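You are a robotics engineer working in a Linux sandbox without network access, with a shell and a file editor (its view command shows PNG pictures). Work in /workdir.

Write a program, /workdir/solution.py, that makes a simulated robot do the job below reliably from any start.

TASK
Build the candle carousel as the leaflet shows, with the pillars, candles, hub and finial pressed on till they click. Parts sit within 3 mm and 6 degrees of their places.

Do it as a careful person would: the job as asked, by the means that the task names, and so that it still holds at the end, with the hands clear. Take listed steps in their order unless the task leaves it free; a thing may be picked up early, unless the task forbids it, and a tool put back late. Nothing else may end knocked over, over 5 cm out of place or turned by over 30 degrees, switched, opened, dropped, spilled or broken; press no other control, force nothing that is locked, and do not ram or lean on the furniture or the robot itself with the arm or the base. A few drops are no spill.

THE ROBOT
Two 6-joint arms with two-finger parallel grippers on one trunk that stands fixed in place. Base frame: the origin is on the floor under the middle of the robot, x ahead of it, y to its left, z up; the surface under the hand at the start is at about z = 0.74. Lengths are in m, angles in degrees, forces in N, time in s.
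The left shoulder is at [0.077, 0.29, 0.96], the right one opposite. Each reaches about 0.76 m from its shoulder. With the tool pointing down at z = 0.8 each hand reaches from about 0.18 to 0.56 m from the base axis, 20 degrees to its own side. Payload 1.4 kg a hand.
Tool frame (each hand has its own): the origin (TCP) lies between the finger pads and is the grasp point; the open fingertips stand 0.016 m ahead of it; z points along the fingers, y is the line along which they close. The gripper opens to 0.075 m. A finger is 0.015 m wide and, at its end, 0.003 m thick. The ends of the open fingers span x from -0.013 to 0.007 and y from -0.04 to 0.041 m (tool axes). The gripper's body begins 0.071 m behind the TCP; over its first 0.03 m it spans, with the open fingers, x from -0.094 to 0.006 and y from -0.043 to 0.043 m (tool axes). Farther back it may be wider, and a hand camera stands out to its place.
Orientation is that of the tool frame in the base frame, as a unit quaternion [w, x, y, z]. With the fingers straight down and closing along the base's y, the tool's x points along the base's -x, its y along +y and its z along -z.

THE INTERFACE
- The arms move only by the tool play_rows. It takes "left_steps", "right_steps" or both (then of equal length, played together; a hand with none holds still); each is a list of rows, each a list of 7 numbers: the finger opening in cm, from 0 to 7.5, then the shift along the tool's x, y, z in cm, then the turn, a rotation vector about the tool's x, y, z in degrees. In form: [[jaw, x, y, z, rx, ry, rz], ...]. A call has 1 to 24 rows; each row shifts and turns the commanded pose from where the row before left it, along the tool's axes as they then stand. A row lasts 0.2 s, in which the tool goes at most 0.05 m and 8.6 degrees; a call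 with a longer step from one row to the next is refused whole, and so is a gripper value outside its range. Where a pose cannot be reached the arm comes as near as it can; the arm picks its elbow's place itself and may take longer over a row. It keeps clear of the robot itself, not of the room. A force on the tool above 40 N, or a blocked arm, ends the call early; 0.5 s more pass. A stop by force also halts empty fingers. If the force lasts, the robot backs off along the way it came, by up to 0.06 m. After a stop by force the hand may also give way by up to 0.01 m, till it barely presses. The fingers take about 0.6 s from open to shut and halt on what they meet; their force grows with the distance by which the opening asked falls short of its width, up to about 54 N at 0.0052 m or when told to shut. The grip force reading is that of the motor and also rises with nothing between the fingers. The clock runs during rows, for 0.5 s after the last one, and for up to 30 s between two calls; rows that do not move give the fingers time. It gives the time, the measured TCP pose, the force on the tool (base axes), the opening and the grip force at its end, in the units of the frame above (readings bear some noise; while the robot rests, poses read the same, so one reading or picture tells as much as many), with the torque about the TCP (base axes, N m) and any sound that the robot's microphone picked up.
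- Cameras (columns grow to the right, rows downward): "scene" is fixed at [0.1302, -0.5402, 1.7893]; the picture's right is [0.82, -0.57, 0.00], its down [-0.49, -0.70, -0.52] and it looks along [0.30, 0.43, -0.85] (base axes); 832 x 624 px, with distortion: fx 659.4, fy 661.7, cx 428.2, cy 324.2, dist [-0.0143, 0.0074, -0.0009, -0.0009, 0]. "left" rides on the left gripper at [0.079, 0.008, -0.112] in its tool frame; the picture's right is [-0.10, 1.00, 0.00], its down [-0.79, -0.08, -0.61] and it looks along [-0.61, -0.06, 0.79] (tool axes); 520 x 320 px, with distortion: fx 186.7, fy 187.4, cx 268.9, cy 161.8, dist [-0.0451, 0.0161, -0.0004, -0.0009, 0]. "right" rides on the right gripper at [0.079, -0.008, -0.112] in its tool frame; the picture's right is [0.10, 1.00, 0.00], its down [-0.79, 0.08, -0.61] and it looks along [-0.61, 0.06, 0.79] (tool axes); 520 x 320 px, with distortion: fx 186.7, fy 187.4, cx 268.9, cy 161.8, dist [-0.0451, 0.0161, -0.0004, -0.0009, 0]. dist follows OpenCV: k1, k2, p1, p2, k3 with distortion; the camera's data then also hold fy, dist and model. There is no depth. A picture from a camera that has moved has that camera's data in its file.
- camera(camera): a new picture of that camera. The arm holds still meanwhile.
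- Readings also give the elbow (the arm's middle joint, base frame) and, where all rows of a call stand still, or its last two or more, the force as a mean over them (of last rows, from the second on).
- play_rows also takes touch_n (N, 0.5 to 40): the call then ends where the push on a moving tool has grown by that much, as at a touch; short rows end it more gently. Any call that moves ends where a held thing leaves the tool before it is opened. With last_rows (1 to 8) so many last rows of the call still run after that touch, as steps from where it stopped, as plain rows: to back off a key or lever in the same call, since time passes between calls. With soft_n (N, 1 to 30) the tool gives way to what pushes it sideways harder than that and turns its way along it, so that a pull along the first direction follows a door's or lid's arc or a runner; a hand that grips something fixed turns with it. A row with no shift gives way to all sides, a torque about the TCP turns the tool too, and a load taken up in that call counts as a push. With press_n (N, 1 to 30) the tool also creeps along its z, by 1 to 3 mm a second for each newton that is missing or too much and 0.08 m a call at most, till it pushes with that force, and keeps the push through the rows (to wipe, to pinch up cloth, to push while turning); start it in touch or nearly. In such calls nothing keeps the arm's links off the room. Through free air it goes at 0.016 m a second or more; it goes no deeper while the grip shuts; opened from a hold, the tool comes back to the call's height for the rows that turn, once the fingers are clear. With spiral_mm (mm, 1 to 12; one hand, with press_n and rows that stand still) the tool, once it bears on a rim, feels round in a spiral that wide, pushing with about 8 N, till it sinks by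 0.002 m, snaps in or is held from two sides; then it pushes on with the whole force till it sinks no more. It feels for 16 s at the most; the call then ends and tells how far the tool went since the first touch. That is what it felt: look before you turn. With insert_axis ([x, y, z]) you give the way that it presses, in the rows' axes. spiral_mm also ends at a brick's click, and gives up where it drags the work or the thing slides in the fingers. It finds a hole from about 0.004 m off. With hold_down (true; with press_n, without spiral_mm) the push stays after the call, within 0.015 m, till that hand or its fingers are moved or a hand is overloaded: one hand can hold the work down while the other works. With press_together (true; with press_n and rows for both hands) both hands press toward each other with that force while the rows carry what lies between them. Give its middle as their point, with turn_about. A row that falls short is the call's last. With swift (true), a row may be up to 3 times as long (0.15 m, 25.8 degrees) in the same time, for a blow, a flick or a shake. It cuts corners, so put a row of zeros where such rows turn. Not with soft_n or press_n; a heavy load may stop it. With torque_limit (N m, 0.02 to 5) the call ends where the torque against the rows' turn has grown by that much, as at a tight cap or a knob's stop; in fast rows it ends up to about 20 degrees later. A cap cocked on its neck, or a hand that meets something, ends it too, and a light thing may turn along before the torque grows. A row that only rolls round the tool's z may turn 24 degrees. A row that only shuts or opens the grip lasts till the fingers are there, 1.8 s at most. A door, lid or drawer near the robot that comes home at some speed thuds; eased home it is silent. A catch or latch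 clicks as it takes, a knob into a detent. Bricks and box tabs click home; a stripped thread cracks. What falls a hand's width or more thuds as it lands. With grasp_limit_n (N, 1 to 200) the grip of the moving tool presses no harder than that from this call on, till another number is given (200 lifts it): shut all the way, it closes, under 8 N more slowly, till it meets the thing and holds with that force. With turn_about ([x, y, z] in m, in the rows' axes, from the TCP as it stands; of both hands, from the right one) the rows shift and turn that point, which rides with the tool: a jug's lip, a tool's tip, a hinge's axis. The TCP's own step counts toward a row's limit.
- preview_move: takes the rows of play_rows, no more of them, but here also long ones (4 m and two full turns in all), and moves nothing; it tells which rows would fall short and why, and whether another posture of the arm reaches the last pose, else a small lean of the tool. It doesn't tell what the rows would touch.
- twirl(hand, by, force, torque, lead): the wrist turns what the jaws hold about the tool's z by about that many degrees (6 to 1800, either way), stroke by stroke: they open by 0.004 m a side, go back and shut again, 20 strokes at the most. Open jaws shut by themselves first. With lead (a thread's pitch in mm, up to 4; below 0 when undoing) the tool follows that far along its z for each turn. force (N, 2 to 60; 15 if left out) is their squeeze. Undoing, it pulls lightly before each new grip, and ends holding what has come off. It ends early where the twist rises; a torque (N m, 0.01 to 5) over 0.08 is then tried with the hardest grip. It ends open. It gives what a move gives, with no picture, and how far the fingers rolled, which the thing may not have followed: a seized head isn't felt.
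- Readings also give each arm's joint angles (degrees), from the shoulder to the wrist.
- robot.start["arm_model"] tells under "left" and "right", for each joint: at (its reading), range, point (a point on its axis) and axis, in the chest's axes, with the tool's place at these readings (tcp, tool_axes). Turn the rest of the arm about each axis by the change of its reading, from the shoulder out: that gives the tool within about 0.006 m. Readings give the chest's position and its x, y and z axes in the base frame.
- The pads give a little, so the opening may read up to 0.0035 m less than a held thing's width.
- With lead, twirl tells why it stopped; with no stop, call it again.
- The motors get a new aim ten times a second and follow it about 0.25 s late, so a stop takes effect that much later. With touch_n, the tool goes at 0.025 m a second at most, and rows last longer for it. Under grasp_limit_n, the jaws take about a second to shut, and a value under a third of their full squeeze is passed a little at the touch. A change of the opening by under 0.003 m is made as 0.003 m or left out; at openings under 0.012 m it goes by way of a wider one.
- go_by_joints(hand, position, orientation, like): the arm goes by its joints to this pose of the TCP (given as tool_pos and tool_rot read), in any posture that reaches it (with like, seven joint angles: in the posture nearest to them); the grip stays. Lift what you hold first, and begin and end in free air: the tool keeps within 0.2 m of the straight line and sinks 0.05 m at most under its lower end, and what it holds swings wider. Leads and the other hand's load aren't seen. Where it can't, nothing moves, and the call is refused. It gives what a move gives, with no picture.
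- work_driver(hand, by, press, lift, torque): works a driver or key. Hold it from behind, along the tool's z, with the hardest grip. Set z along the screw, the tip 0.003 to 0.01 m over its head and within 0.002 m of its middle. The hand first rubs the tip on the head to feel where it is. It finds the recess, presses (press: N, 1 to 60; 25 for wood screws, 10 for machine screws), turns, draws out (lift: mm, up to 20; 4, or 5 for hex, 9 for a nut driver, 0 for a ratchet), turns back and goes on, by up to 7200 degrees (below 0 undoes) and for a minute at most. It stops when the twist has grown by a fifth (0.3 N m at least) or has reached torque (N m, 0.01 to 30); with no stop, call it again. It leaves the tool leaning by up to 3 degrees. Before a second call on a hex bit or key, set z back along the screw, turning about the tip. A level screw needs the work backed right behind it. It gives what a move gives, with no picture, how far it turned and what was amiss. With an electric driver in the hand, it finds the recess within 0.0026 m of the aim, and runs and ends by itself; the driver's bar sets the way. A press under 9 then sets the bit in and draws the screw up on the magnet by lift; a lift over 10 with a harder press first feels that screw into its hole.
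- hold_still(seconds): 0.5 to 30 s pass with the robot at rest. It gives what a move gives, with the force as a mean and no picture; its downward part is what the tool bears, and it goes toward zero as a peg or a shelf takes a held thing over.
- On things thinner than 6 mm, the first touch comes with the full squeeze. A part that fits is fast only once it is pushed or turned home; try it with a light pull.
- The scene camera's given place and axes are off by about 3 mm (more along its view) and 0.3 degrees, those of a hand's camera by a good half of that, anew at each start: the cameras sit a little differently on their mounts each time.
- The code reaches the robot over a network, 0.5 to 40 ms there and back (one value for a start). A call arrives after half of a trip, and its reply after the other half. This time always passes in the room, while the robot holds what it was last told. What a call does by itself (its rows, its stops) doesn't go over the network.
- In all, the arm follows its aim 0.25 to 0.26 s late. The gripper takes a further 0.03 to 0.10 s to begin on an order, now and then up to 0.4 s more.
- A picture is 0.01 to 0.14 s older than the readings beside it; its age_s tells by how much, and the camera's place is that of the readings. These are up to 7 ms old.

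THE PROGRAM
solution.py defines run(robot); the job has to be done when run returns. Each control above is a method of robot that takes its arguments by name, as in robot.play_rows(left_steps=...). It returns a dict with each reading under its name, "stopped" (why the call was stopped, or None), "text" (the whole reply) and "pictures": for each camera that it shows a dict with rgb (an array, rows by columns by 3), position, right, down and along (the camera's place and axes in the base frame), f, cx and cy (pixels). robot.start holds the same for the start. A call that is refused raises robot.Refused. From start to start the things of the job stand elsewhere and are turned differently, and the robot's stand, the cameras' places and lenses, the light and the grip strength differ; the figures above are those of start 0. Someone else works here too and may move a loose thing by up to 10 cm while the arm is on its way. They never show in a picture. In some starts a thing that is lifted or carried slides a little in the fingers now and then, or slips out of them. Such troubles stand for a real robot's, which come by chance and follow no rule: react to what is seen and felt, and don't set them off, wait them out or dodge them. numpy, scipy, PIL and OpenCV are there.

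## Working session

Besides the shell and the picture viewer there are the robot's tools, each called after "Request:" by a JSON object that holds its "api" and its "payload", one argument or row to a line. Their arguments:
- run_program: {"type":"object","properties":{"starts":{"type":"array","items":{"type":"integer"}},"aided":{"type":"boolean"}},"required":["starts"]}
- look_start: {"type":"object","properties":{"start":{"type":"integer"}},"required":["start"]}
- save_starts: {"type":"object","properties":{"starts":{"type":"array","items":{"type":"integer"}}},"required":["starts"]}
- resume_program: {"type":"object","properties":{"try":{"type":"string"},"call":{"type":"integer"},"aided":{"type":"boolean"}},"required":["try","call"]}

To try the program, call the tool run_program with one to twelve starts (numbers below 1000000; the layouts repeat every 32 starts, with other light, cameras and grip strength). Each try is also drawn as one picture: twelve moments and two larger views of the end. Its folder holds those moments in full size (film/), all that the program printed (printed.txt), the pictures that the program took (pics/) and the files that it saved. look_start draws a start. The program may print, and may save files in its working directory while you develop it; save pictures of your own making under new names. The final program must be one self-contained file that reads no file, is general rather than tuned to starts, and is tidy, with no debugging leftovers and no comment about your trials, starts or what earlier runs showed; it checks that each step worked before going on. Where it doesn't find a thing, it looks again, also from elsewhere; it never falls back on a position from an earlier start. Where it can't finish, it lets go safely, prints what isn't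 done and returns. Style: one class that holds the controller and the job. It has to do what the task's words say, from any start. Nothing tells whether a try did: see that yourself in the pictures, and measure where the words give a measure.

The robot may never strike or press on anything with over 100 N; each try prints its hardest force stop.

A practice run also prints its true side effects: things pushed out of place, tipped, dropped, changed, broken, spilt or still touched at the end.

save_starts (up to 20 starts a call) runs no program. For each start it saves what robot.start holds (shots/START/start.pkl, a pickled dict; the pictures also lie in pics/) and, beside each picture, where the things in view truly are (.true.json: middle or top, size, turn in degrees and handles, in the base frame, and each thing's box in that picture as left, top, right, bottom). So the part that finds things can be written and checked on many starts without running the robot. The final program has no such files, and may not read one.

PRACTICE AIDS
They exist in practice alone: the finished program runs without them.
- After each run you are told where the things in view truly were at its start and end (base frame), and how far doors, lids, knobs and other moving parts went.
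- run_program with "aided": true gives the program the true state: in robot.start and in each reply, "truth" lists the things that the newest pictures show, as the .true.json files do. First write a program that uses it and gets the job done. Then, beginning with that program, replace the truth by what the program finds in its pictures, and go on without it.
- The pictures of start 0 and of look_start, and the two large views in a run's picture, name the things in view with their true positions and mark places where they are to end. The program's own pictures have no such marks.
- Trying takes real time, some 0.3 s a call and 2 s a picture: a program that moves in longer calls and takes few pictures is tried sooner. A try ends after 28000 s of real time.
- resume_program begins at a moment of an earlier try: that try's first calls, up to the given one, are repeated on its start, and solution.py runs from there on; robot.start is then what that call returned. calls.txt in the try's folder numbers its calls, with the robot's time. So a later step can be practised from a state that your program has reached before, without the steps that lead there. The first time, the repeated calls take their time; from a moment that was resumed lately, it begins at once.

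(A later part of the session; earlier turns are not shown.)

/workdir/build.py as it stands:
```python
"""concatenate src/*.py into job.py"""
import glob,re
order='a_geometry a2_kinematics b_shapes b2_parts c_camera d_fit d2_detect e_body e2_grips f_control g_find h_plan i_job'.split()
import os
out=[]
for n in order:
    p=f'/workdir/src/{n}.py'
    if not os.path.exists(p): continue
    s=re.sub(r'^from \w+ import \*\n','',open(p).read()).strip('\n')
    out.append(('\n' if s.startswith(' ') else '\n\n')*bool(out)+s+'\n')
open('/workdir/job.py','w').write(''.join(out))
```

```bash
cd /workdir; cat src/g_find.py src/h_plan.py
```

```text
    # ------------------------------------------------------------ finding things

    def note(self, *a): pass

    def measure_table(self, view):
        """Widen the table's known bounds to where the picture shows its top."""
        grid = np.stack(np.meshgrid(np.arange(0.1, 1.1, 0.005), np.arange(-0.8, 0.95, 0.005), TABLE_Z, indexing="ij"), -1)[:, :, 0]
        pixels = project(view, grid)
        green = (sample(SHARES[colour_codes(view), TABLE], pixels) > 0.95) & in_picture(view, pixels)
        inner = grid[green & (green.sum(0) > 20) & (green.sum(1) > 20)[:, None]][:, :2]
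        self.table = np.array([np.vstack([self.table[:1], inner]).min(0), np.vstack([self.table[1:], inner]).max(0)])
        return view

    def perches(self, kind):
        """Whether things of this kind may lie on top of others."""
        return kind in PERCHING or kind in self.fallen

    def suppose(self, thing, T, holder=None):
        """Take a loose thing to be about there: in a holder, on the bare table, or perched on something."""
        if holder is not None:
            if holder.shape is None:
                return self.assume(thing, T, holder, 2.5 * IN_HAND, apply(inv(T), holder.T[:3, 3]))
            return self.assume(thing, T, holder, spread(0.5, 2, 0.3, 5), TIPS.get(thing.kind, np.zeros(3)))
        if self.perches(thing.kind) and self.gaps(thing, T).min() < 6 * MM:
            return self.assume(thing, T, None, spread(6, 8, 5))
        self.assume(thing, T, None, spread(6, 0, 0, 8) if thing.kind in FLAT and tilt_of(T) < DEG else spread(6, 1.5, 0.5, 8))

    def gaps(self, thing, T):
        """How far points of a thing in this pose are from the other things."""
        points = apply(T, surface(thing.kind)[0])
        return np.min([np.ones(len(points))] + [
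            distance(other.shape, apply(inv(other.T), points)) for other in self.things if other is not thing
            and np.linalg.norm(other.T[:3, 3] - T[:3, 3]) < 2 * (other.shape.radius + thing.shape.radius)], 0)

    def topples(self, thing, T):
        """Whether nothing would keep a thing in this pose."""
        points = apply(T, surface(thing.kind)[0])
        borne = points[(points[:, 2] < TABLE_Z + 8 * MM) | (self.gaps(thing, T) < 8 * MM)] - apply(T, thing.shape.centre)
        return not len(borne) or (borne @ about(Z, ALL_ROUND)[:, 0].T).max(0).min() < -10 * MM

    def sight(self, canvas, T, holder, size):
        """Fit the probe to the picture from this pose on, and tell how well a patch of that size bears it out."""
        probe = self.probe
        self.suppose(probe, T, holder)
        share, count = agreement(self.fit([canvas.view], [probe], [probe], (4, 3, 2, 1.5))[0])
        (gain,), (seen,), (area,), hits = *colour_fit(canvas, probe.kind, probe.T[None]), share * count
        self.tried.append((probe.kind, share, count, gain / area, gain/max(seen,size,1), area, holder is not None, probe.T))
        middle = apply(probe.T, probe.shape.centre)[:2]
        if (middle < self.table[0] - 20 * MM).any() or middle[1] > self.table[1, 1] + 20 * MM:
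            return Sighting()
        if count < 12 or gain < (0.05 * seen if holder else max(0.25 * seen, 0.2 * area)):
            return Sighting()
        share += 0.6 * max(gain / max(area, size) - 0.45, 0)
        if holder is None:
            share *= (1 - 2 * (self.gaps(probe, probe.T) < -2.5 * MM).mean()) * (1 - 0.3 * self.topples(probe, probe.T))
        return Sighting(max(share, 0) ** 2 * gain, share, probe.T, holder, size, hits)

    def best_sighting(self, canvas, poses, holder, size):
        """The best that can be made of some guessed poses."""
        kind, best, tried = self.probe.kind, Sighting(), []
        gains, seen, areas = colour_fit(canvas, kind, np.array(poses))
        for k in np.argsort(-gains):
            if best.share > 1.05 and kind not in self.fallen or len(tried) >= 10 or gains[k] < max((0.05 if holder else 0.2) * areas[k], 0.7 * gains.max()):
                break
            if not any(alike(kind, poses[k], other) for other in tried):
                best = max(best, self.sight(canvas, poses[k], holder, size))
                tried += [poses[k], self.probe.T]
        turns = TURNS.get(kind, ()) if best.share > 0.3 else ()
        return max([best] + [self.sight(canvas, best.T @ spin(turn * DEG), holder, size) for turn in turns])

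    def sockets(self, kind, ignored=None):
        """The free holes for things of a kind in the holders that they come in."""
        places = [Place(holder, at, SOCKET_DEPTHS[kind]) for name, at in SOCKETS.get(kind, []) for holder in self.things
                  if holder.kind == name]
        taken = [thing.T[:3, 3] for thing in self.things if thing.parent is not None and thing is not ignored]
        return [place for place in places if all(np.linalg.norm(place.T[:3, 3] - point) > 8 * MM for point in taken)]

    def sightings(self, canvas, kind):
        """Things of one kind that a picture shows, in holders and lying about, as long as more turn up."""
        self.probe.kind, self.probe.shape, fresh = kind, SHAPES[kind], True
        sockets = [([place.T], place.host, 0) for place in self.sockets(kind)]
        sockets += [([seat.T], seat.host, 0) for seat in self.vacant(kind) if seat in self.served]
        rests = RESTS[kind] + FALLS.get(kind, []) * (kind in self.fallen)
        while fresh:
            fresh, patches = False, ((guesses(canvas, kind, rests, self.perches(kind), blob, self.rng), None, len(blob))
                                     for blob in blobs(canvas, kind))
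            for batches in (sockets, patches):
                least = 0.7 if kind in PERCHING else 0.6
                for sighting in sorted((self.best_sighting(canvas, *batch) for batch in batches), key=lambda s: -s.share):
                    if sighting.share > least and self.sight(canvas, sighting.T, sighting.holder, sighting.size).share > least:
                        fresh = batches is patches
                        paint(canvas, [self.probe])
                        yield sighting

    def check_built(self, view):
        """Notice when a picture shows that the rotor has spun or that a built-in part has left its seat."""
        built = [thing for thing in self.built() if thing.parent is thing.seat.host]
        if not built or not shows(view, self.first("base"), 0.4):
            return
        rotor, hub = self.first("turntable"), self.first("hub")
        for kinds in (POKES, ("tree",) if hub.seat else ()):
            marks, before = [thing for thing in built if thing.kind in kinds], rotor.anchor
            share, count = agreement(view.cache["found"], *marks) if marks else (1, 0)
            if count > 15 and share < 0.35:
                self.jostle(rotor)
                self.find_spin(view, rotor, math.pi, 0.3 * count + 5, None if kinds is POKES else marks)
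                if kinds is not POKES:
                    hub.anchor = inv(rotor.anchor) @ before @ hub.anchor
                self.align(view)
        for thing in built:
            share, count = agreement(view.cache["found"], thing)
            caged = thing.kind in ("tree", "pillar") and self.first("yoke").seat
            if count > 25 and share < 0.2 and len(self.riders(thing)) == 1 and not caged:
                others = [other for other in self.things if other is not thing] + self.robot_parts
                (gain,), _, (area,) = colour_fit(make_canvas(view, others, self.table), thing.kind, thing.T[None])
                self.note("GONE?", thing.kind, "%.2f/%d %.2f" % (share, count, gain / area), thing.T[:3, 3] / MM)
                if gain < -0.3 * area:
                    self.lose(thing)

    def resettle(self, view, thing, sighting):
        """Take a thing, with what is built onto it, to be where it has been sighted."""
        if not alike(thing.kind, sighting.T, thing.T):
            self.restless.add(thing)
        self.suppose(thing, nearest_turn(sighting.T, thing.T, SYMMETRY.get(thing.kind)), sighting.holder)
        self.homes.add((thing.kind, round(thing.anchor[0, 3], 2)))
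        self.learn(*self.fit([view], [thing], [thing], (2, 1.5))[1])
        for part in self.built() if thing.kind == "base" else ():
            self.pin(part, part.seat)
        for printed in self.loose() if thing.kind == "leaflet" else ():
            behind, beside, _ = apply(inv(thing.T), printed.T[:3, 3])
            if behind > 0.02 and abs(beside) < 0.23:
                self.things.remove(printed)

    def review(self, view, suspect=None):
        """Search a picture for what is missing, and for loose things that are suspect or do not show where they should."""
        self.check_built(view)
        shares = {o.thing: agreement([o]) for o in view.cache.get("found", ())}
        doubted = {thing: share for thing, (share, count) in shares.items()
                   if thing in self.loose() and count >= 12 and (share < 0.6 or thing is suspect)}
        if not doubted and len(self.things) == len(self.kit):
            return
        self.things = [thing for thing in self.things if thing not in doubted]
        canvas = make_canvas(view, self.things + self.robot_parts, self.table)
        for kind in KIT:
            unsure = []
            for thing in (thing for thing in doubted if thing.kind == kind):
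                (gain,), (seen,), (area,) = colour_fit(canvas, kind, thing.T[None])
                self.note("DOUBT", kind, "%.2f/%d" % shares[thing], "%.2f %.2f" % (gain / area, seen / area), thing.T[:3, 3] / MM)
                if seen < 0.3 * area and gain > -0.15 * area:
                    self.things.append(thing)
                    paint(canvas, [thing])
                elif gain > -0.15 * area:
                    unsure.append(thing)
            missing = [thing for thing in self.kit if thing.kind == kind and thing not in self.things + unsure]
            sightings = self.sightings(canvas, kind)
            while missing + unsure and (sighting := next(sightings, None)):
                middle = apply(sighting.T, SHAPES[kind].centre)
                near = [one for one in unsure if np.linalg.norm(apply(one.T, one.shape.centre) - middle) < 30 * MM]
                for thing in (near or missing or sorted(unsure, key=doubted.get) * bool(sighting.share > 0.9))[:1]:
                    self.note("SIGHT", kind, "%.2f" % sighting.share, "was %.2f" % doubted[thing] if thing in doubted else "new", sighting.T[:3, 3] / MM, bool(sighting.holder), gap(thing.T, sighting.T)[:3] / MM if thing in doubted else "")
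                    if thing in missing or sighting.share > doubted[thing] + 0.3 or not alike(kind, sighting.T, thing.T):
                        self.resettle(view, thing, sighting)
                    thing.seat = next((seat for seat in self.vacant(kind) if seat.host is sighting.holder
                                       and np.linalg.norm(gap(seat.T, thing.T)[:3]) < seat.depth - 3 * MM), None)
                    self.things.append(thing)
                    (missing if thing in missing else unsure).remove(thing)
            self.things += unsure
            paint(canvas, unsure)

    def creeping(self):
        """Watch the restless vanes on the table. Returns how fast those turn that keep moving by themselves."""
        vanes = [thing for thing in self.loose() if thing in self.restless and thing.kind == "vane" and not thing.parent]
        seen, rates = self.time, {}
        if vanes:
            self.pause(4 if self.surveyed else 0.5)
            view, most = self.picture(), 3 * (self.time - seen)
            for vane in vanes:
                before = vane.T
                self.pick(view, vane, crept(vane.anchor, np.r_[0, np.arange(-most, most, 1.2)] * DEG), 3)
                rates[vane] = yaw_of(vane.T @ inv(before)) / (self.time - seen)
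        self.restless = {vane for vane, rate in rates.items() if abs(rate) > 0.8 * DEG}
        return {vane: rate for vane, rate in rates.items() if vane in self.restless}

    def straying(self, T, angle):
        """For what share of its way a vane that creeps round so far is off the table or out of the hands' reach."""
        points = crept(T, np.linspace(0, angle, 16))[:, :2, 3]
        reach = np.min([np.linalg.norm(points - arm.foot[:2], axis=1) for arm in self.arms], 0)
        return np.mean((reach > 0.71) | ((points < self.table[0]) | (points > self.table[1])).any(1))

    def loose(self):
        """The known things that are neither built in nor held."""
        return [thing for thing in self.things if thing.seat is None and all(thing is not arm.load for arm in self.arms)]

    def vantage(self, arm, point, distance, floor=0.0, along=Z):
        """A clear pose, with the hand above some height, from which the arm's camera sees a point, best along a line."""
        count, camera = 1500, arm.camera.local
        tools = pose(np.zeros(3), hand_axes(self.rng.uniform(-math.pi, math.pi, count), self.rng.uniform(-0.4, 1.1, count)))
        aims = tools[:, :3, :3] @ camera[:3, :3] @ unit(np.array([0, -0.35, 1]))
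        lengths = distance * self.rng.uniform(0.8, 1.5, count)
        tools[:, :3, 3] = point - lengths[:, None] * aims - tools[:, :3, :3] @ camera[:3, 3]
        q, slack = joints_for(arm, tools)
        costs = 5 * lengths - 2 * np.abs(aims @ along) + 0.5 * np.abs(q - arm.joints) @ LEVERS
        balls, solids = hand_balls(max(arm.jaw, arm.opening)), self.solids()
        screens = [(thing.shape, thing.T) for thing in self.things + self.robot_parts
                   if thing.parent is not arm.hand]
        for k in np.argsort(costs):
            if (slack[k] > 8 * DEG and apply(tools[k], balls[:, :3])[:, 2].min() > floor
                    and self.room(arm, q[k:k + 1], balls, solids)[0] > 25 * MM
                    and cast(screens, point - lengths[k] * aims[k], aims[k:k + 1])[0][0] > 0.8 * lengths[k]):
                return tools[k]
        raise Trouble(f"the {arm.name} camera cannot see there")

    def survey(self):
        """Find the kit with the fixed camera, then with the hands' cameras, which also sets the arms right."""
        self.surveyed = True
        for arm in self.arms:
            self.park(arm)
        self.review(self.measure_table(self.look()))
        for arm in self.arms:
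            for x, y in SURVEY:
                self.travel(arm, self.vantage(arm, np.array([self.table[0, 0] + x, -SIDE[arm.name] * y, TABLE_Z]), 0.36, 0.97))
                self.review(self.look(arm))
            self.park(arm)
        for kind in KIT:
            if kind in ("leaflet", "base") or kind in SEATS:
                self.search(kind, 6 if kind != "base" else 20)
        self.setbacks = 0

    def search(self, kind, views):
        """Look for the missing things of a kind near where they were last, and from elsewhere."""
        for count in range(views):
            missing = [thing for thing in self.kit if thing.kind == kind and thing not in self.things]
            if not missing:
                return
< truncated lines 235-259 >
...).min(1)
        chosen = np.flatnonzero((lowest > TABLE_Z) & (joints_for(arm, flat)[1] > -4 * DEG))
        if len(chosen):
            both = np.stack([flat[chosen], backed(flat[chosen]), raised(flat[chosen], rise)])
            slack = joints_for(arm, reading_for(arm, both))[1].min(0)
            chosen, both, slack = chosen[slack > least_slack], both[:, slack > least_slack], slack[slack > least_slack]
        if len(chosen):
            q, balls = joints_for(arm, both)[0], hand_balls(jaw)
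            centres, radii = body_balls(arm, q[0], balls)
            room, roofed = clearance(centres, radii, solids + list(own), 0.5), np.zeros(len(chosen))
            for postures in q[1:]:
                clear = room > least_room
                room[clear] = np.minimum(room[clear], clearance(*body_balls(arm, postures[clear], balls), solids, 0.5))
            for shutting in (jaw - JAW_PLAY / 2, jaw - JAW_PLAY) if jaw >= JAW_PLAY else ():
                clear = room > least_room
                room[clear] = np.minimum(room[clear], clearance(*body_balls(arm, q[0, clear], finger_pair(shutting)), solids, 0.5))
            for back in (10 * MM, 22 * MM):
                clear = room > least_room
                withdrawn = centres[clear] - back * both[0, clear, None, :3, 2]
                room[clear] = np.minimum(room[clear], clearance(withdrawn, radii, solids + list(own), 0.5))
            roofed[room > least_room] = clearance(centres[room > least_room] + 0.11 * Z, radii, solids) < 0
            wrist = np.abs(q[0, :, 4] - math.pi / 2) / (70 * DEG)
            cost = 2 * np.exp(-slack / (6 * DEG)) + 3 * np.exp(-room / (3 * MM)) + 2 * wrist ** 4 + 2 * roofed
            cost += fussiness * np.maximum(softness(arm, q[0]) / MM - 6, 0) / 3.5
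            for failure in self.failures:
                apart = (both[0] - failure)[:, :3]
                cost += 3 * ((np.linalg.norm(apart[..., 3], axis=1) < 15 * MM) & (np.linalg.norm(apart, axis=(1, 2)) < 0.35))
            costs.reshape(-1)[chosen] = np.where(room > least_room, cost, np.inf)
        return costs

    def station(self, part, place, penalty=0.0, turn=0.0, wanted=None, solids=None):
        """Rate the wanted grips (by arm) on a part at a place, with the rotor turned so far."""
        holds = np.array([grip.hold for grip in GRIPS[part.kind]])
        wanted = np.ones((len(self.arms), len(holds)), bool) if wanted is None else wanted
        wanted = wanted & [place.host is None or not grip.askew for grip in GRIPS[part.kind]]
        T, solids = self.turning(turn) @ place.T, solids or self.solids(part, turn)
        tools = (T @ spin(KEYED.get(part.kind, ALL_ROUND)))[:, None] @ holds
        costs = np.full((len(self.arms), *tools.shape[:2]), np.inf)
        for arm, cost, chosen in zip(self.arms, costs, wanted):
            cost[:, chosen] = self.rate(arm, tools[:, chosen], JAWS[part.kind], solids, place, [(part.shape, T)])
        return Station(place, turn, penalty, costs.min(1), tools[costs.argmin(1), np.arange(len(holds))])

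    def grip_cost(self, part, T, solids):
        """The cost of the best grip on a part in this pose among these solids."""
        return (self.station(part, Place(None, T), solids=solids).costs + grip_table(part.kind)[0]).min()

    def spot(self, part):
        """The place at which a part is now."""
        return Place(part.parent, part.local)

    def vacant(self, kind):
        return [seat for seat in self.seats.get(kind, []) if all(thing.seat is not seat for thing in self.things)]

    def goals(self, kind):
        """The seats that may be filled next, with penalties and the turns of the rotor that come first."""
        seats = self.vacant(kind)
        if not any(thing.kind == POKED.get(kind) for thing in self.rotor()):
            furthest = max(seat.T[0, 3] for seat in seats)
            return [(seat, 30 * (furthest - seat.T[0, 3]) * (kind not in POKED), 0.0) for seat in seats]
        goals = []
        for yaw in ALL_ROUND if kind != "finial" else ALL_ROUND[:4] - 15 * DEG:
            turn, seat = min(((wrap(yaw - yaw_of(seat.at)), seat) for seat in seats), key=lambda pair: abs(pair[0]))
            pokes = math.ceil(abs(turn) / POKE - 0.01)
            goals.append((seat, 1.2 * pokes, turn * (pokes > 0)))
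        return goals

    def stops(self, part, count):
        """Places, with penalties, where a part can be set down to be gripped anew."""
        stops = [(place, REGRIP + (7 if part.kind == "vane" else 1)) for place in self.sockets(part.kind, part)
                 if (part.kind != "pillar" or (part.kind, round(place.at[0, 3], 2)) in self.homes)
                 and self.gaps(part, raised(place.T, place.depth + 5 * MM)).min() > 2 * MM]
        rng, edge = np.random.default_rng(0), self.table[0, 0]
        for x, y, yaw in rng.uniform((edge + 0.03, -0.45, -math.pi), (0.62, 0.55, math.pi), (12 * count, 3)):
            *angles, penalty = STANDS[part.kind][rng.integers(len(STANDS[part.kind]))]
            T = pose((x, y, 0), about(Z, yaw)) @ resting(part.kind, *angles)
            if (len(stops) < count and apply(T, part.shape.edge_points)[:, 0].min() > edge + 0.02
                    and self.gaps(part, T).min() > 20 * MM):
                stops.append((Place(None, T), REGRIP + penalty + 2 * (part.kind == "vane" and self.straying(T, 2.5) > 0)))
        return stops

    def drops(self, load, count):
        """Places close above the table, with penalties, where a load can be let go however it sits in the hand."""
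        balls, places = hand_balls(JAWS[load.kind]), []
        for x, y, *angles in self.rng.uniform((self.table[0, 0] + 0.1, -0.4, -2, -0.3), (0.58, 0.5, 2, 1.1), (count, 4)):
            tool = pose((x, y, 0), hand_axes(*angles))
            underside = apply(tool @ load.local, load.shape.edge_points)[:, 2].min()
            lowest = min(underside, (apply(tool, balls[:, :3])[:, 2] - balls[:, 3]).min() - 3 * MM)
            T = raised(tool @ load.local, TABLE_Z - lowest)
            if self.gaps(load, T).min() > 30 * MM:
                places.append((Place(None, T), 200 * (underside - lowest)))
        return places

    def cheapest(self, part, start, stations, remaining):
        """The best move of a part to one of the stations, given what remains to be done from each."""
        best, (extra, after) = Move(), grip_table(part.kind)
        for station, rest in zip(stations, remaining):
            costs = start.costs + extra + station.costs[:, after] + rest
            a, k = np.unravel_index(costs.argmin(), costs.shape)
            best = min(best, Move(costs[a, k], part, self.arms[a], GRIPS[part.kind][k], inv(part.T) @ start.tools[a, k],
                                  station.place, station.turn))
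        return best

    def plan(self, part, count):
        """The first move of the cheapest way to seat a part, by way of at most two of so many stops."""
        start, (extra, after) = self.station(part, self.spot(part)), grip_table(part.kind)
        if np.isinf(start.costs).all():
            return Move()
        wanted = np.array([np.isin(np.arange(len(after)), after if count else after[np.isfinite(costs)])
                           for costs in start.costs])
        goals = [self.station(part, *goal, wanted) for goal in self.goals(part.kind)]
        stops, onward = [self.station(part, *stop) for stop in self.stops(part, count)] if count else [], []
        seating = np.min([goal.costs[:, after] + goal.penalty for goal in goals], 0)
        for _ in range(2):
            onward = [(stop.costs + extra + seating).min() + stop.penalty for stop in stops]
            seating = np.min([seating] + [stop.costs[:, after] + cost for stop, cost in zip(stops, onward)], 0)
        return self.cheapest(part, start, goals + stops, [goal.penalty for goal in goals] + onward)

    def choose(self, parts):
        """The next move for one of some like parts; stops are only thought of when the direct ways are poor.

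        Vanes in the tray come first, as they are gripped in a way that needs room over the hub.
        """
        move = Move()
        for count, enough in ((0, 2.5), (40, 6.5), (200, 12)):
            for k, part in enumerate(sorted(parts, key=lambda part: part.parent is None)):
                if move.cost > enough * (2 if count and k else 1):
                    plan = self.plan(part, count)
                    plan.cost -= 3 * (part.kind == "vane" and part.parent is not None and not count)
                    move = min(move, plan)
        return move

    def destination(self, arm, wish):
        """The place, and the tool's pose there, for the load as it is held: the one wished for, its like or a stop."""
        part, solids = arm.load, self.solids(arm.load)
        spins = spin(KEYED.get(part.kind, np.arange(72) * 5 * DEG)) @ inv(part.local)
        square = part.kind != "vane" or abs(part.local[1, 1]) > math.cos(10 * DEG)
        likes = self.vacant(part.kind) if wish in self.seats[part.kind] else [wish] * (wish is not None)
        for places in (lambda: [(like, 3 * (like is not wish)) for like in likes], lambda: self.stops(part, 40),
                       lambda: self.stops(part, 200), lambda: self.drops(part, 200)):
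            best = Move()
            for place, penalty in places():
                if square or place.host is None:
                    costs = self.rate(arm, place.T @ spins, arm.opening + JAW_PLAY, solids, place, ease=1, rise=27 * MM) + penalty
                    best = min(best, Move(costs.min(), hold=place.T @ spins[costs.argmin()], place=place))
            if best.cost < np.inf:
                return best.place, best.hold
        raise Trouble(f"there is no place for the {part.kind}")

    def clearing(self, last_chance):
        """A move that takes a part away from where the finished carousel would keep the hands from it."""
        base = self.first("base")
        fixtures = [(TRUNK, pose())] + [(thing.shape, thing.T) for thing in self.things if thing.kind not in SEATS]
        later = fixtures + [(OUTLINE, base.T)]
        for part in self.loose():
            if (part.kind in ("vane", "finial") and np.linalg.norm(part.T[:3, 3] - base.T[:3, 3]) < 0.3
                    and self.grip_cost(part, part.T, later) >= self.grip_cost(part, part.T, fixtures) + 2):
                stops = [self.station(part, *stop, solids=self.solids(part) + later) for stop in self.stops(part, 60)]
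                move = self.cheapest(part, self.station(part, self.spot(part)), stops,
                                     [stop.penalty + (stop.costs + grip_table(part.kind)[0]).min() for stop in stops])
                if not move.part and (last_chance or part.kind == "vane"):
                    move = self.plan_pinch(part, later)
                if move.part:
                    return move
        return None

    def stroke(self, waypoints, rise=HOVER):
        """The cost, arm and tool pose with which a shut gripper's tip best follows these (point, solids) pairs."""
        options = []
        for arm in self.arms:
            costs, tools = 1 + TOUCHES[:, 2, 2], [pose(point) @ TOUCHES for point, _ in waypoints]
            for poses, (_, solids) in zip(tools, waypoints):
                able = np.isfinite(costs)
                costs[able] += self.rate(arm, poses[able], 0, solids, rise=rise) / len(waypoints)
            options.append(Move(costs.min(), arm=arm, hold=tools[0][costs.argmin()]))
        return min(options)

    def poke_point(self, thing, angle):
        """Where the fingertip is at this angle from a built-in tree or vane."""
        (radius, height, _, _), seat = POKES[thing.kind], thing.seat
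        return apply(seat.host.T, polar(radius, math.atan2(seat.at[1, 3], seat.at[0, 3]) + angle, height))

    def plan_poke(self, kind, turn):
        """The best way to turn the rotor so far by pushing one of its trees or vanes along."""
        lead, best = math.copysign(POKES[kind][2], turn), Move()
        for thing in self.rotor():
            if thing.kind == kind:
                best = min(best, replace(self.stroke([(self.poke_point(thing, angle - lead), self.solids(turn=angle))
                                                      for angle in np.linspace(0, turn + 0.3 * lead, 4)]), part=thing))
        return best

    def pinches(self, part, moving=False):
        """The best few ways to set open jaws astride a part on the table, with nothing else between them."""
        solids, handles, moves = self.solids(part), np.array(HANDLES[part.kind][:1 if moving else None]), []
        points = handles[:, :3] * MM
        for count, aside in enumerate((0,) if moving else (0, 5, -5, 0, 6, -6, 0, 4, -4, 0, 0)):
            leaning = rot(self.rng.normal(0, 4 * DEG, 3) * (count > 2))
            tools = pose(apply(part.T, points), leaning)[:, None, None] @ PINCHES @ pose(aside * MM * Y)
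            along, edgewise = (tools[..., :3, 1] @ axis for axis in (long_axis(part.kind, part.T), part.T[:3, 2]))
            awry = handles[:, 3, None, None] * along ** 2 + abs(aside) / 10
            awry[:, 1] += 1.5 + 8 * edgewise[:, 1] ** 2 * (part.kind == "vane") * (handles[:, :1] < 40)
            for arm in self.arms:
                costs = self.rate(arm, tools, JAW_PLAY, solids) / 2 + awry + tools[..., 2, 1] ** 2
                able = np.argsort(costs, None)[:min(np.isfinite(costs).sum(), 1500)]
                for jaw in (WIDE,) if moving else (WIDE, 0.045, 0.026):
                    totals = costs.flat[able] + 15 * (WIDE - jaw) + self.rate(
                        arm, tools.reshape(-1, 4, 4)[able], jaw, solids, own=[(part.shape, part.T)]) / 2
                    for k in np.argsort(totals)[:min(np.isfinite(totals).sum(), 4)]:
                        index = np.unravel_index(able[k], costs.shape)
                        grip = pinch(part, tools[index], points[index[0]], jaw)
                        moves.append(Move(totals[k], part, arm, grip, grip.hold))
            if moves and min(moves).cost < 5:
                break
        return sorted(moves)[:12]

    def plan_pinch(self, part, bystanders, moves=None):
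        """The best way to take a part, however the jaws get it, to where it can be gripped among the bystanders."""
        moves, best = moves or (self.pinches(part) if part.parent is None else []), Move()
        stops = [stop for stop in self.stops(part, 60) if stop[0].host is None] if moves else []
        onward = np.array([penalty + self.grip_cost(part, place.T, bystanders) for place, penalty in stops])
        onward += self.rng.random(len(stops))
        for move in moves if stops else ():
            poses = np.array([place.T for place, _ in stops])[:, None] @ spin(KEYED.get(part.kind, ALL_ROUND))
            costs = onward + self.rate(move.arm, poses @ move.grip.becomes.hold, JAWS[part.kind], self.solids(part), ease=1).min(1)
            best = min(best, replace(move, cost=move.cost + costs.min(), place=stops[costs.argmin()][0]))
        return best
```

```bash
cd /workdir; cat src/e2_grips.py src/f_control.py
```

```text
from e_body import *
# ---------------------------------------------------------------- ways to hold the parts, and their places

PITCHES = np.arange(-130, 131, 10) * DEG
JAW_PLAY, PAD_GIVE = 14 * MM, 1.3 * MM
SQUARE = 10.3 * MM     # the widest reading of jaws that hold a vane's bar by its faces
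HOVER, GENTLE = 40 * MM, 10
ROD_TOP, ROD_OVER_PEGS, YOKE_TOP = 197 * MM * Z, 45 * MM, 157 * MM
KEYED = {kind: SYMMETRY[kind] for kind in ("vane", "yoke")}     # the other parts fit however they are spun


@dataclass(eq=False)
class Grip:
    """The tool's pose in the part's frame, the point between the pads, the part's width there, and a penalty.

    Jaws that shut a little askew on a part turn it, so that the grip becomes another. More askew they hold a
    bar by its edges, which only serves to move it about on the table. A pinch has an opening but no known width.
    """
    hold: np.ndarray
    point: np.ndarray
    width: float
    cost: float
    askew: bool = False
    becomes: "Grip" = None
    opening: float = None


def grips_at(point, width, depth, cost=0.0, heading=0.0, roll=0.0):
    """Grips at all pitches on a point (mm) that lies `depth` ahead of the TCP."""
    point = np.array(point) * MM
    holds = pose(point, about(X, roll) @ hand_axes(heading, PITCHES)) @ pose((2 * MM, 0, -depth * MM))
    return [Grip(hold, point, width * MM, cost, roll != 0) for hold in holds]


def vane_grips():
    grips = []
    for heading in (0, math.pi):
        for x, depth, cost in ((8, 9, 0), (8, 12, 0.3), (24, 9, 0.3), (24, 12, 0.6), (34, 13, 1.5)):
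            square = grips_at((x, 0, 5.4), 9.8, depth, cost, heading)[6:21]
            grips += square
            for side in (-1, 1) if depth > 9 else ():
                rolling = grips_at((x, 0, 5.4), 9.8, depth, cost + 0.8, heading, side * 15 * DEG)[6:21]
                grips += [replace(grip, becomes=other) for grip, other in zip(rolling, square)]
                grips += grips_at((x, 0, 5.4), 13.8, depth, cost + 0.8, heading, side * 30 * DEG)[6:21]
    return grips


def yoke_grips():
    grips = [grip for heading in ALL_ROUND[:8] for grip in grips_at((0, 0, 19), 27.4, 9, 0, heading)]
    grips += [grip for turn in (-90, 90) for grip in grips_at((0, 45, 7), 29.6, 11, 0.8, turn * DEG)]
    return grips + [grip for heading in ALL_ROUND for grip in grips_at((0, 73, 6), 28, 12, 3, heading)[7:20]]


GRIPS = {
    "turntable": grips_at((0, 0, 100), 14.2, 3) + grips_at((0, 0, 123), 16.2, 3, 0.1) + grips_at((0, 0, 165), 7.4, 3, 0.6),
    "tree": grips_at((0, 0, 24), 24, 7) + grips_at((0, 0, 37), 22, 7, 0.3) + grips_at((0, 0, 22), 24, 11.5, 0.6),
    "pillar": grips_at((0, 0, 85), 15.8, 3) + grips_at((0, 0, 110), 16.5, 3, 0.3) + grips_at((0, 0, 78), 16.4, 12, 1),
    "candle": grips_at((0, 0, 45), 13.8, 3) + grips_at((0, 0, 57), 13.8, 6, 0.3) + grips_at((0, 0, 45), 13.8, 13, 1),
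    "yoke": yoke_grips(),
    "hub": grips_at((0, 0, 20), 56, 7),
    "vane": vane_grips(),
    "finial": grips_at((0, 0, 21), 18.6, 7) + grips_at((0, 0, 21), 18.6, 10.5, 0.2) + grips_at((0, 0, 20), 18.6, 13, 0.8),
}
JAWS = {kind: min(max(grip.width for grip in grips if not grip.askew) + JAW_PLAY, 0.075) for kind, grips in GRIPS.items()}


@functools.cache
def grip_table(kind):
    """For each grip on a kind of part: its penalty, and the index of the grip that it becomes."""
    index = {grip: k for k, grip in enumerate(GRIPS[kind])}
    return np.array([grip.cost for grip in index]), np.array([index[grip.becomes or grip] for grip in index])


def long_axis(kind, T):
    return T[:3, 0 if kind == "vane" else 2]


def pinch(part, tool, point, opening):
    """The grip of a tool astride a point of a part. Shutting, the jaws turn a lying part square to themselves."""
    across, hold = np.cross(Z, long_axis(part.kind, part.T)), inv(part.T) @ tool
    turn = wrap(math.atan2(tool[1, 1], tool[0, 1]) - math.atan2(across[1], across[0]), math.pi) * (across @ across > 0.5)
    turned = pose(apply(part.T, point)) @ spin(turn) @ pose(R=part.T[:3, :3]) @ pose(-point)
    return Grip(hold, point, None, 0, True, Grip(inv(turned) @ tool, point, None, 0), opening)


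def crept(T, angles):
    """The poses of a vane on the table that has crept round, as it may, about a point just beyond its blade."""
    pivot = apply(T, 128 * MM * X)
    return pose(pivot) @ spin(angles) @ pose(-pivot) @ T


def backed(tools, distance=HOVER):
    return tools @ pose(-distance * Z)


@dataclass(eq=False)
class Place:
    """A pose for a part on a host (or on the table), reached `depth` below its first touch and with some force."""
    host: Frame
    at: np.ndarray
    depth: float = 0
    force: float = 1

    @property
    def clicks(self):
        return self.force > 6

    @property
    def forces(self):
        """With which a part is pressed here, one after the other."""
        return self.force + 4 * np.arange(4 if self.clicks else int(self.force > 0))

    @property
    def T(self):
        return self.at if self.host is None else self.host.T @ self.at

    def height(self, part):
        return (inv(self.T) @ part.T)[2, 3]


def spots(places, z):
    return [pose(np.array([*place, z]) * MM) for place in places]


# In the leaflet's order: what bears each kind of part, where, how deep it goes in, and how hard it is pushed.
SEATS = {"turntable": ("base", spots([(0, 0)], 4.3), 20 * MM, 2),
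         "tree": ("turntable", list(spin(THIRDS) @ spots(TREE_SPOTS[:1], 24.2)), 8.3 * MM, 1),
         "pillar": ("base", spots(PILLAR_SPOTS, 6.6), 8.8 * MM, 13),
         "candle": ("base", spots(CUP_SPOTS, 19), 12 * MM, 16),
         "yoke": ("base", spots([(0, 0)], 147.3), 9.8 * MM, 0),
         "hub": ("turntable", spots([(0, 0)], 186.5), 11.8 * MM, 15),
         "vane": ("hub", list(spin(SIXTHS) @ spots([(18.9, 0)], 29.2)), 12 * MM, 2.5),
         "finial": ("hub", spots([(0, 0)], 29.2), 11.5 * MM, 14)}
SUNK, PROUD = 4.5 * MM, 2.2 * MM     # how deep a part is surely in its hole, and how high surely not home
# In pressings that a part which has clicked is taken to have had; pillars come loose soonest.
TRUST = {"pillar": 0.1, "candle": 4.5, "hub": 3.5, "finial": 3.5}
POKED = {"tree": "tree", "vane": "vane", "finial": "vane"}     # by what the rotor is turned for each kind of part
# In the host's frame: the radius and height at which a fingertip pokes, and its lead at the start and at the touch.
POKES = {"tree": (38 * MM, 37 * MM, 55 * DEG, 28 * DEG), "vane": (50 * MM, 27 * MM, 28 * DEG, 11 * DEG)}
# Points at which the parts can be pinched, in mm, and how much it matters there that the jaws come square.
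HANDLES = {"vane": [(22, 0, 5.4, 4), (7, 0, 5.4, 14), (66, 0, 5.4, 10)], "hub": [(0, 0, 20, 4)],
           "yoke": [(*polar(73, a + 90 * DEG, 5), 4) for a in THIRDS], "turntable": [(0, 0, 100, 4), (0, 0, 170, 4)],
           "tree": [(0, 0, 15, 8), (0, 0, 30, 4), (0, 0, 45, 14)], "pillar": [(0, 0, z, 4) for z in (25, 75, 125)],
           "candle": [(0, 0, 20, 4), (0, 0, 50, 4)], "finial": [(0, 0, 7, 12), (0, 0, 20, 5)]}
OUTLINE = make_shape(lathe([(0, 115), (92, 106), (92, 88), (172, 88), (172, 28), (214, 28), (214, 130), (240, 130)], DARK), [], 20)
SOCKET_DEPTHS = {"pillar": 8.5 * MM, "tree": 8.6 * MM, "candle": 13 * MM, "turntable": 23 * MM, "vane": 12 * MM}
# Roll and pitch in which a part can be set down on the table, with a penalty.
STANDS = {"turntable": [(0, 25, 3)], "tree": [(0, 97.5, 1)], "pillar": [(0, 90, 3)], "candle": [(0, 0, 1), (0, 90, 3)],
          "yoke": [(0, 0, 0)], "hub": [(0, 0, 0)], "vane": [(-30, 8, 0)], "finial": [(0, 0, 1), (0, 85, 1)]}

TIPS = {"vane": -12 * MM * Z}
SEARCH = [polar(1.1 * MM * math.sqrt(k), 2.4 * k) for k in (0, 0, *range(2, 18))]
IN_HAND = np.array([1 * MM, 0.4 * MM, 1 * MM, 1 * DEG, 2.5 * DEG, 1 * DEG])
SLIDE = np.array([9 * MM, 0, 9 * MM, 0, 20 * DEG, 0])
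GUIDED = spread(0.2, 0.1, 0.1, 3)      # the turntable's play under the yoke
FIRM = spread(0.2, 0.15, 0.1, 0.3)
PLAY = {"base": spread(0.7, 0, 0, 0.4), "turntable": spread(0.2, 1.5, 0.1, 3), "tree": spread(0.3, 1.5, 0.1, 1),
        "yoke": spread(0.5, 0.3, 0.3, 0.4), "vane": spread(0.3, 1.5, 0.2, 2), "candle": spread(0.2, 0.5, 0.1, 1),
        "finial": spread(0.2, 1, 0.1, 1)} | dict.fromkeys(("tray", "rack", "block"), spread(2, 0, 0, 1.5))

# Tool poses in which the shut fingertips' lowest point, or a point just within the pads' lower rim, lies at the origin.
AXES = (hand_axes(ALL_ROUND[:, None, None], PITCHES[9:22, None]) @ about(Z, np.arange(-3, 4) * 30 * DEG)).reshape(-1, 3, 3)
FLAT_AXES = (hand_axes(np.arange(72)[:, None, None] * 5 * DEG, np.array([[80], [85], [90]]) * DEG)
             @ about(Z, np.array([-105, -90, -75, 75, 90, 105]) * DEG)).reshape(-1, 3, 3)
TIP_BALLS = finger_pair(0)[finger_pair(0)[:, 2] > 14 * MM, :3]
TOUCHES = np.array([pose(2 * MM * Z - min(TIP_BALLS @ R.T, key=lambda centre: centre[2]), R) for R in (*AXES, *FLAT_AXES)])
UPWARD = unit(AXES[:, 2] * (1, 0, 1))
PINCHES = np.array([pose(np.zeros(3), AXES) @ pose(((1.3, 0, -16) + UPWARD * (5 - depth, 0, -depth)) * MM) for depth in (7, 3.5)])
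from e_body import *
# ---------------------------------------------------------------- the controller and the job

WIDE, EMPTY = 0.075, 0.003
TOUCHING = np.array([20, 20, 7.5])     # force readings that the joints' friction does not explain
MOST_LEAD = 0.228                    # of the command over the tool, beyond which the arm counts as blocked
POKE, REGRIP = 60 * DEG, 4.0     # the rotor's turn by one poke, and the cost of gripping anew
SURVEY = ((0.22, 0.12), (0.1, 0.1), (0.12, 0.44), (0.36, 0.42))     # from the table's near edge and to the side
KIT = {"leaflet": 1, "base": 1, "tray": 1, "rack": 1, "yoke": 1, "turntable": 1, "block": 1, "hub": 1, "pillar": 3,
       "candle": 3, "vane": 6, "tree": 3, "finial": 1}


class Trouble(Exception):
    """A step that did not work as planned."""


@dataclass(eq=False)
class Arm:
    name: str
    foot: np.ndarray
    hand: Frame                 # anchored at the reading
    camera: Frame
    fingers: list
    command: np.ndarray
    jaw: float = WIDE
    opening: float = WIDE
    joints: np.ndarray = None
    force: np.ndarray = None
    load: Frame = None
    wish: Place = None          # where the load is to go


@dataclass(order=True)
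class Sighting:
    """A pose that a picture suggests for a thing, with the share of its edges that are seen there."""
    merit: float = 0
    share: float = 0
    T: np.ndarray = field(default=None, compare=False)
    holder: Frame = field(default=None, compare=False)
    size: int = field(default=0, compare=False)
    hits: float = field(default=0, compare=False)


@dataclass
class Station:
    """A place for a part, after a turn of the rotor: by arm and grip, the cost of holding it there and the tool's pose."""
    place: Place
    turn: float
    penalty: float
    costs: np.ndarray
    tools: np.ndarray


@dataclass(eq=False)
class Move:
    """One carry of a part to a place, after a turn of the rotor, or a touch with a fingertip.

    `hold` is the tool's pose: for a carry in the part's frame, for a touch in the room.
    """
    cost: float = np.inf
    part: Frame = None
    arm: Arm = None
    grip: Grip = None
    hold: np.ndarray = None
    place: Place = None
    turn: float = 0.0

    def __lt__(self, other):
        return self.cost < other.cost


class Carousel:
    """Finds the kit's parts, builds the carousel from them and checks each step."""

    def __init__(self, robot):
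        self.robot = robot
        self.state, self.covariance, self.used = np.zeros(330), np.zeros((330, 330)), 0
        self.things, self.robot_parts, self.snaps, self.pops = [], [], 0, 0
        self.arms = [self.make_arm(name, robot.start) for name in HANDS]
        self.scene = self.track(Frame(camera_pose(robot.start["pictures"]["scene"])), spread(3, 0.3, 4))
        self.casts = {name: table_colour(picture["rgb"]) for name, picture in robot.start["pictures"].items()}
        self.kit = [Frame(pose(), None, kind, SHAPES[kind]) for kind, count in KIT.items() for _ in range(count)]
        self.table, self.rng, self.tried = np.array([(0.35, -0.5), (0.8, 0.6)]), np.random.default_rng(0), []
        self.probe, self.fallen, self.restless, self.served, self.homes = Frame(pose()), set(), set(), set(), set()
        self.pressings, self.patience, self.setbacks, self.attempt, self.failures = {}, 40, 0, pose(), []
        self.surveyed, self.inspected = False, False
        self.seats = {kind: [Place(self.first(host), at, depth, force) for at in poses]
                      for kind, (host, poses, depth, force) in SEATS.items()}
        self.read(robot.start)

    def first(self, kind):
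        return next(thing for thing in self.kit if thing.kind == kind)

    def riders(self, thing):
        """The thing and the known things that move with it."""
        return [rider for rider in self.things if any(frame is thing for frame, _, _ in lineage(rider))]

    def other(self, arm):
        return self.arms[1 - self.arms.index(arm)]

    def make_arm(self, name, start):
        reading = tool_pose(start, name)
        hand = self.track(Frame(reading), ARM_SPREAD)
        hand.error[6:10] = SAG
        camera = self.track(Frame(inv(reading) @ camera_pose(start["pictures"][name]), hand), spread(1.8, 0.2))
        fingers = [Frame(pose(), hand, "finger", shape) for shape in FINGER_SHAPES]
        self.robot_parts += fingers + [Frame(pose(), hand, "palm", PALM_SHAPE)]
        foot = np.add(start["chest position"], start["arm_model"][name]["point"][0])
        return Arm(name, foot, hand, camera, fingers, reading)

    # ------------------------------------------------------------ the joint estimate

    def track(self, frame, deviations):
        """Let the frame's error start afresh at zero with these standard deviations."""
        if not len(frame.rows):
            frame.rows = np.arange(self.used, self.used + len(deviations))
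            frame.error, frame.basis = self.state[self.used:self.used + len(deviations)], np.eye(6, len(deviations))
            self.used += len(deviations)
        frame.error[:] = self.covariance[frame.rows] = self.covariance[:, frame.rows] = 0
        self.loosen(frame, deviations)
        return frame

    def loosen(self, frame, deviations):
        self.covariance[frame.rows, frame.rows] += deviations ** 2

    def assume(self, thing, T, parent, deviations, pivot=None):
        """Take the thing to have pose T and to move with that parent; it may be turned about its pivot."""
        thing.parent, thing.anchor = parent, T if parent is None else inv(parent.T) @ T
        self.track(thing, deviations)
        thing.basis[:3, 3:] = skew(thing.anchor[:3, :3] @ (thing.shape.centre if pivot is None else pivot))

    def doubt(self, frame):
        """Standard deviations of the frame's pose in its parent."""
        return np.sqrt(np.diag(frame.basis @ self.covariance[np.ix_(frame.rows, frame.rows)] @ frame.basis.T))

    def fit(self, views, wanted, free, reaches, prior=None):
        """Move the free frames till the wanted things' outlines lie on the pictures' edges.

        Returns the outlines, and the rows and information with which `learn` narrows the covariance.
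        """
        rows = np.concatenate([frame.rows for frame in free])
        prior = self.state.copy() if prior is None else prior
        spread_of, found, information = self.covariance[np.ix_(rows, rows)], [], np.zeros((len(rows), len(rows)))
        for stage, reach in enumerate(reaches):
            if stage % 2 == 0:
                found = [o for view in views for o in outlines(view, wanted, self.things + self.robot_parts, reach=reach)]
            for _ in range(2 if found else 0):
                rates, offsets, trust = edge_equations(found, free, reach)
                drift = (self.state - prior)[rows]
                offsets = offsets + rates @ drift
                for scale in (reach, 0.5 * reach, max(0.6, 0.3 * reach)):
                    weight = trust / (1 + ((offsets - rates @ drift) / scale) ** 2) ** 2 / max(1, reach / 2) ** 2
                    information = rates.T @ (rates * weight[:, None])
                    gain = np.linalg.solve(np.eye(len(rows)) + information @ spread_of, rates.T @ (weight * offsets))
                    drift = spread_of @ gain
                self.state[:] = prior + self.covariance[:, rows] @ gain
        for outline in found:
            match(outline, 1.5)
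        return found, (rows, information)

    def learn(self, rows, information):
        columns = self.covariance[:, rows]
        self.covariance -= columns @ np.linalg.solve(np.eye(len(rows)) + information @ columns[rows],
                                                     information) @ columns.T
        self.covariance = (self.covariance + self.covariance.T) / 2

    # ------------------------------------------------------------ moving

    def read(self, reply):
        """Take over the time and the readings of both arms."""
        self.time = reply["t"]
        for arm in self.arms:
            joints = np.delete(reply[arm.name + "_joint angles"], 2) * DEG
            if arm.joints is not None:
                rows, kept = arm.hand.rows[-6:], math.exp(-np.linalg.norm(joints - arm.joints) / (25 * DEG))
                self.state[rows] *= kept
                self.covariance[rows] *= kept
                self.covariance[:, rows] *= kept
                self.covariance[rows, rows] += (1 - kept ** 2) * SLACK ** 2
            arm.joints, arm.opening, arm.force = joints, reply[arm.name + "_opening"], reply[arm.name + "_ft_force"]
            arm.hand.anchor, arm.hand.basis = tool_pose(reply, arm.name), error_basis(arm, joints)
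            for finger, sign in zip(arm.fingers, (1, -1)):
                finger.anchor = pose(sign * arm.opening / 2 * Y)

    def play(self, arm, targets, firm=False, **options):
        """Command the tool through these poses, one row each where they are near enough.

        Tells whether the arm could follow; a stop by force is a trouble unless the move is meant to be firm.
        """
        targets = [T for start, end in zip([arm.command, *targets], targets) for T in line(start, end, 0.048)]
        for first in range(0, len(targets), 24):
            rows, command = [], arm.command
            for T in targets[first:first + 24]:
                step = inv(command) @ T
                row = np.r_[100 * arm.jaw, 100 * step[:3, 3], rotvec(step[:3, :3]) / DEG].round(2)
                command = command @ pose(row[1:4] / 100, rot(row[4:] * DEG))
                rows.append(row.tolist())
            try:
                reply = self.robot.play_rows(**{arm.name + "_steps": rows}, **options)
            except self.robot.Refused as refusal:
                raise Trouble(f"a move was refused: {refusal}") from refusal
            self.read(reply)
            heard = "".join(reply["text"].split("heard:")[1:])
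            self.snaps += heard.count("snap") + heard.count("click")
            self.pops += heard.count("pop")
            held_up = reply["stopped"] or "out of reach" in reply["text"]
            arm.command = arm.hand.anchor if held_up else command
            if arm.load and arm.opening < EMPTY:
                raise Trouble(f"the {arm.load.kind} slipped out")
            if reply["stopped"] and not firm:
                raise Trouble(f"the {arm.name} arm was stopped")
            if held_up:
                return False
        return True

    def pause(self, seconds):
        self.read(self.robot.hold_still(seconds=seconds))

    def glide(self, arm, goal, stride=0.012, **options):
        """Move the tool straight to a true pose."""
        return self.play(arm, line(arm.command, reading_for(arm, goal), stride), **options)

    def set_jaw(self, arm, jaw, **options):
        arm.jaw = min(jaw, WIDE)
        self.play(arm, [arm.command], firm=True, **options)

    def settle(self, arm, goal, across, along):
        """Creep to a true pose despite friction, unless something is in the way."""
        for _ in range(6):
            miss = gap(arm.hand.T, goal)
            if np.linalg.norm(miss[:2]) < across and abs(miss[2]) < along or (np.abs(arm.force) > TOUCHING).any():
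                break
            self.play(arm, line(arm.command, nudged(arm.command, miss * (1, 1, 0.8, 0.5, 0.5, 0.5)), 0.006))

    def rotor(self):
        """The built-in things that turn with the turntable."""
        return [thing for thing in self.riders(self.first("turntable")) if thing.seat]

    def turning(self, turn):
        """The motion of the rotor when it is turned so far."""
        axle = self.seats["turntable"][0].T
        return axle @ spin(turn) @ inv(axle)

    def solids(self, ignored=None, turn=0.0):
        """What an arm has to keep clear of, also as it would stand after a turn of the rotor."""
        rotor, motion = self.rotor() if turn else (), self.turning(turn)
        return [(TRUNK, pose())] + [(thing.shape, motion @ thing.T if thing in rotor else thing.T)
                                    for thing in self.things if thing is not ignored]

    def room(self, arm, q, balls, solids):
        """The arm's clearance from the solids and from the other arm in each of these postures."""
        other = self.other(arm)
        centres, radii = body_balls(arm, q, balls)
        theirs, their_radii = body_balls(other, other.joints[None], BULK)
        ours, our_radii = body_balls(arm, q, BULK)
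        apart = np.linalg.norm(ours[:, :, None] - theirs[0], axis=-1) - our_radii[:, None] - their_radii
        return np.minimum(clearance(centres, radii, solids), apart.min((1, 2)))

    def route(self, arm, goal):
        """A clear way to a true pose, as postures with their clearances."""
        balls = hand_balls(max(arm.jaw, arm.opening))
        balls = np.vstack([balls, load_balls(arm.load)]) if arm.load else balls
        solids, start = self.solids(arm.load), arm.hand.T
        (first, last), (_, slack) = joints_for(arm, np.array([start, goal]))
        if slack < -3 * DEG:
            raise Trouble(f"out of the {arm.name} arm's reach")
        ends = self.room(arm, np.array([first, last]), balls, solids)
        for batch, plans in enumerate(via_postures(arm, start, goal, self.rng)):
            paths = [posture_path(arm, [first, *vias, last]) for vias in plans]
            rooms = np.split(self.room(arm, np.vstack([q for q, _ in paths]), balls, solids),
                             np.cumsum([len(q) for q, _ in paths])[:-1])
            options = []
            for (q, travelled), room in zip(paths, rooms):
                away = np.maximum(np.array([travelled, travelled[-1] - travelled]) - 0.06, 0)
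                needed = np.minimum((np.minimum(ends - 2 * MM, 0.8 * ends)[:, None] + 0.15 * away).min(0), (14 - batch) * MM)
                if (room >= needed).all():
                    options.append(((np.diff(travelled) / stride_for(room[1:])).sum(), q, travelled, room))
            if options:
                return min(options, key=lambda option: option[0])[1:]
        raise Trouble(f"no clear way for the {arm.name} arm")

    def travel(self, arm, goal):
        """Move to a true pose around whatever stands in the way, slowly where there is little room."""
        for _ in range(3):
            q, travelled, room = self.route(arm, goal)
            stride = np.minimum(stride_for(room), 0.012 + 0.4 * np.minimum(travelled, travelled[-1] - travelled))
            clock = np.r_[0, np.cumsum(np.diff(travelled) / np.minimum(stride[1:], stride[:-1]))]
            ticks = np.linspace(0, clock[-1], math.ceil(clock[-1] + 0.01) + 1)[1:]
            q = np.stack([np.interp(ticks, clock, column) for column in q.T], 1)
            if self.play(arm, list(reading_for(arm, linkage(arm, q)[2]))):
                arm.command = nudged(arm.command, gap(arm.command, arm.hand.anchor) * (0.3, 0.3, 0.45, 0.3, 0.3, 0.3))
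                return
            if np.linalg.norm(gap(arm.hand.T, goal) * (1, 1, 1, 0.1, 0.1, 0.1)) < 15 * MM:
                return
        raise Trouble(f"the {arm.name} arm falls short")

    def park(self, arm):
        if np.abs(arm.joints - PARKED).max() > 10 * DEG:
            self.travel(arm, linkage(arm, PARKED)[2])

    # ------------------------------------------------------------ looking

    def picture(self, arm=None):
        name = arm.name if arm else "scene"
        return make_view(self.robot.camera(camera=name)["pictures"][name], arm.camera if arm else self.scene, self.casts[name])

    def look(self, arm=None):
        return self.align(self.picture(arm))

    def align(self, view):
        """Bring the estimate into line with a picture."""
        arm, prior = next((arm for arm in self.arms if arm.camera is view.camera), None), self.state.copy()
        wanted = self.things + (arm.fingers if arm and not arm.load else [])
        free = list({frame: 0 for end in wanted + [view.camera] for frame, _, _ in lineage(end) if len(frame.rows)})
        for thing in self.things:
            self.loosen(thing, spread(0.1, 0.05, 0.03))
        unsure = self.doubt(arm.hand)[3:].max() / DEG if arm else 0
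        if unsure > 0.6:
            fixed = [thing for thing in wanted if thing.parent is not arm.hand]
            turn = best_turn(view, outlines(view, fixed, self.things + self.robot_parts, 6, 8), min(6, 2.5 * unsure))
            nudge = gap(arm.hand.T, view.T @ pose(R=rot(turn)) @ inv(arm.camera.local))
            pull = self.covariance[:, arm.hand.rows] @ arm.hand.basis.T
            self.state += pull @ np.linalg.solve(arm.hand.basis @ pull[arm.hand.rows], nudge)
        found, evidence = self.fit([view], wanted, free, (6, 4, 3, 2, 1.5) if unsure > 0.6 else (4, 3, 2, 1.5), prior)
        self.learn(*evidence)
        view.cache["found"] = found
        return view

    def pick(self, view, thing, anchors, bias=0, marks=None):
        """Give a thing the anchor at which a picture shows most edges of the marks, by default of all that it bears."""
        merits = []
        for thing.anchor in anchors:
            found = outlines(view, marks or self.riders(thing), self.things + self.robot_parts)
            for outline in found:
                match(outline, 2)
            merits.append(sum((o.trust * np.exp(-(o.offsets / 2.5) ** 2) - 0.3).sum() for o in found))
        merits[0] += bias
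        thing.anchor = anchors[np.argmax(merits)]
        self.note("pick", thing.kind, gap(anchors[0], thing.anchor) / np.repeat([MM, DEG], 3), bias, int(max(merits) - merits[0]), int(max(merits) - np.median(merits)))

    def find_spin(self, view, thing, most, bias=0, marks=None):
        """Spin a thing by the angle up to `most` that fits a picture best."""
        self.pick(view, thing, thing.anchor @ spin(np.r_[0, np.arange(-most, most + 0.01, 3 * DEG)]), bias, marks)
        self.loosen(thing, spread(0, 0, 0, 3))
```

```bash
cd /workdir; python3 build.py; ls STOP 2>/dev/null
```

```text
(no output)
```

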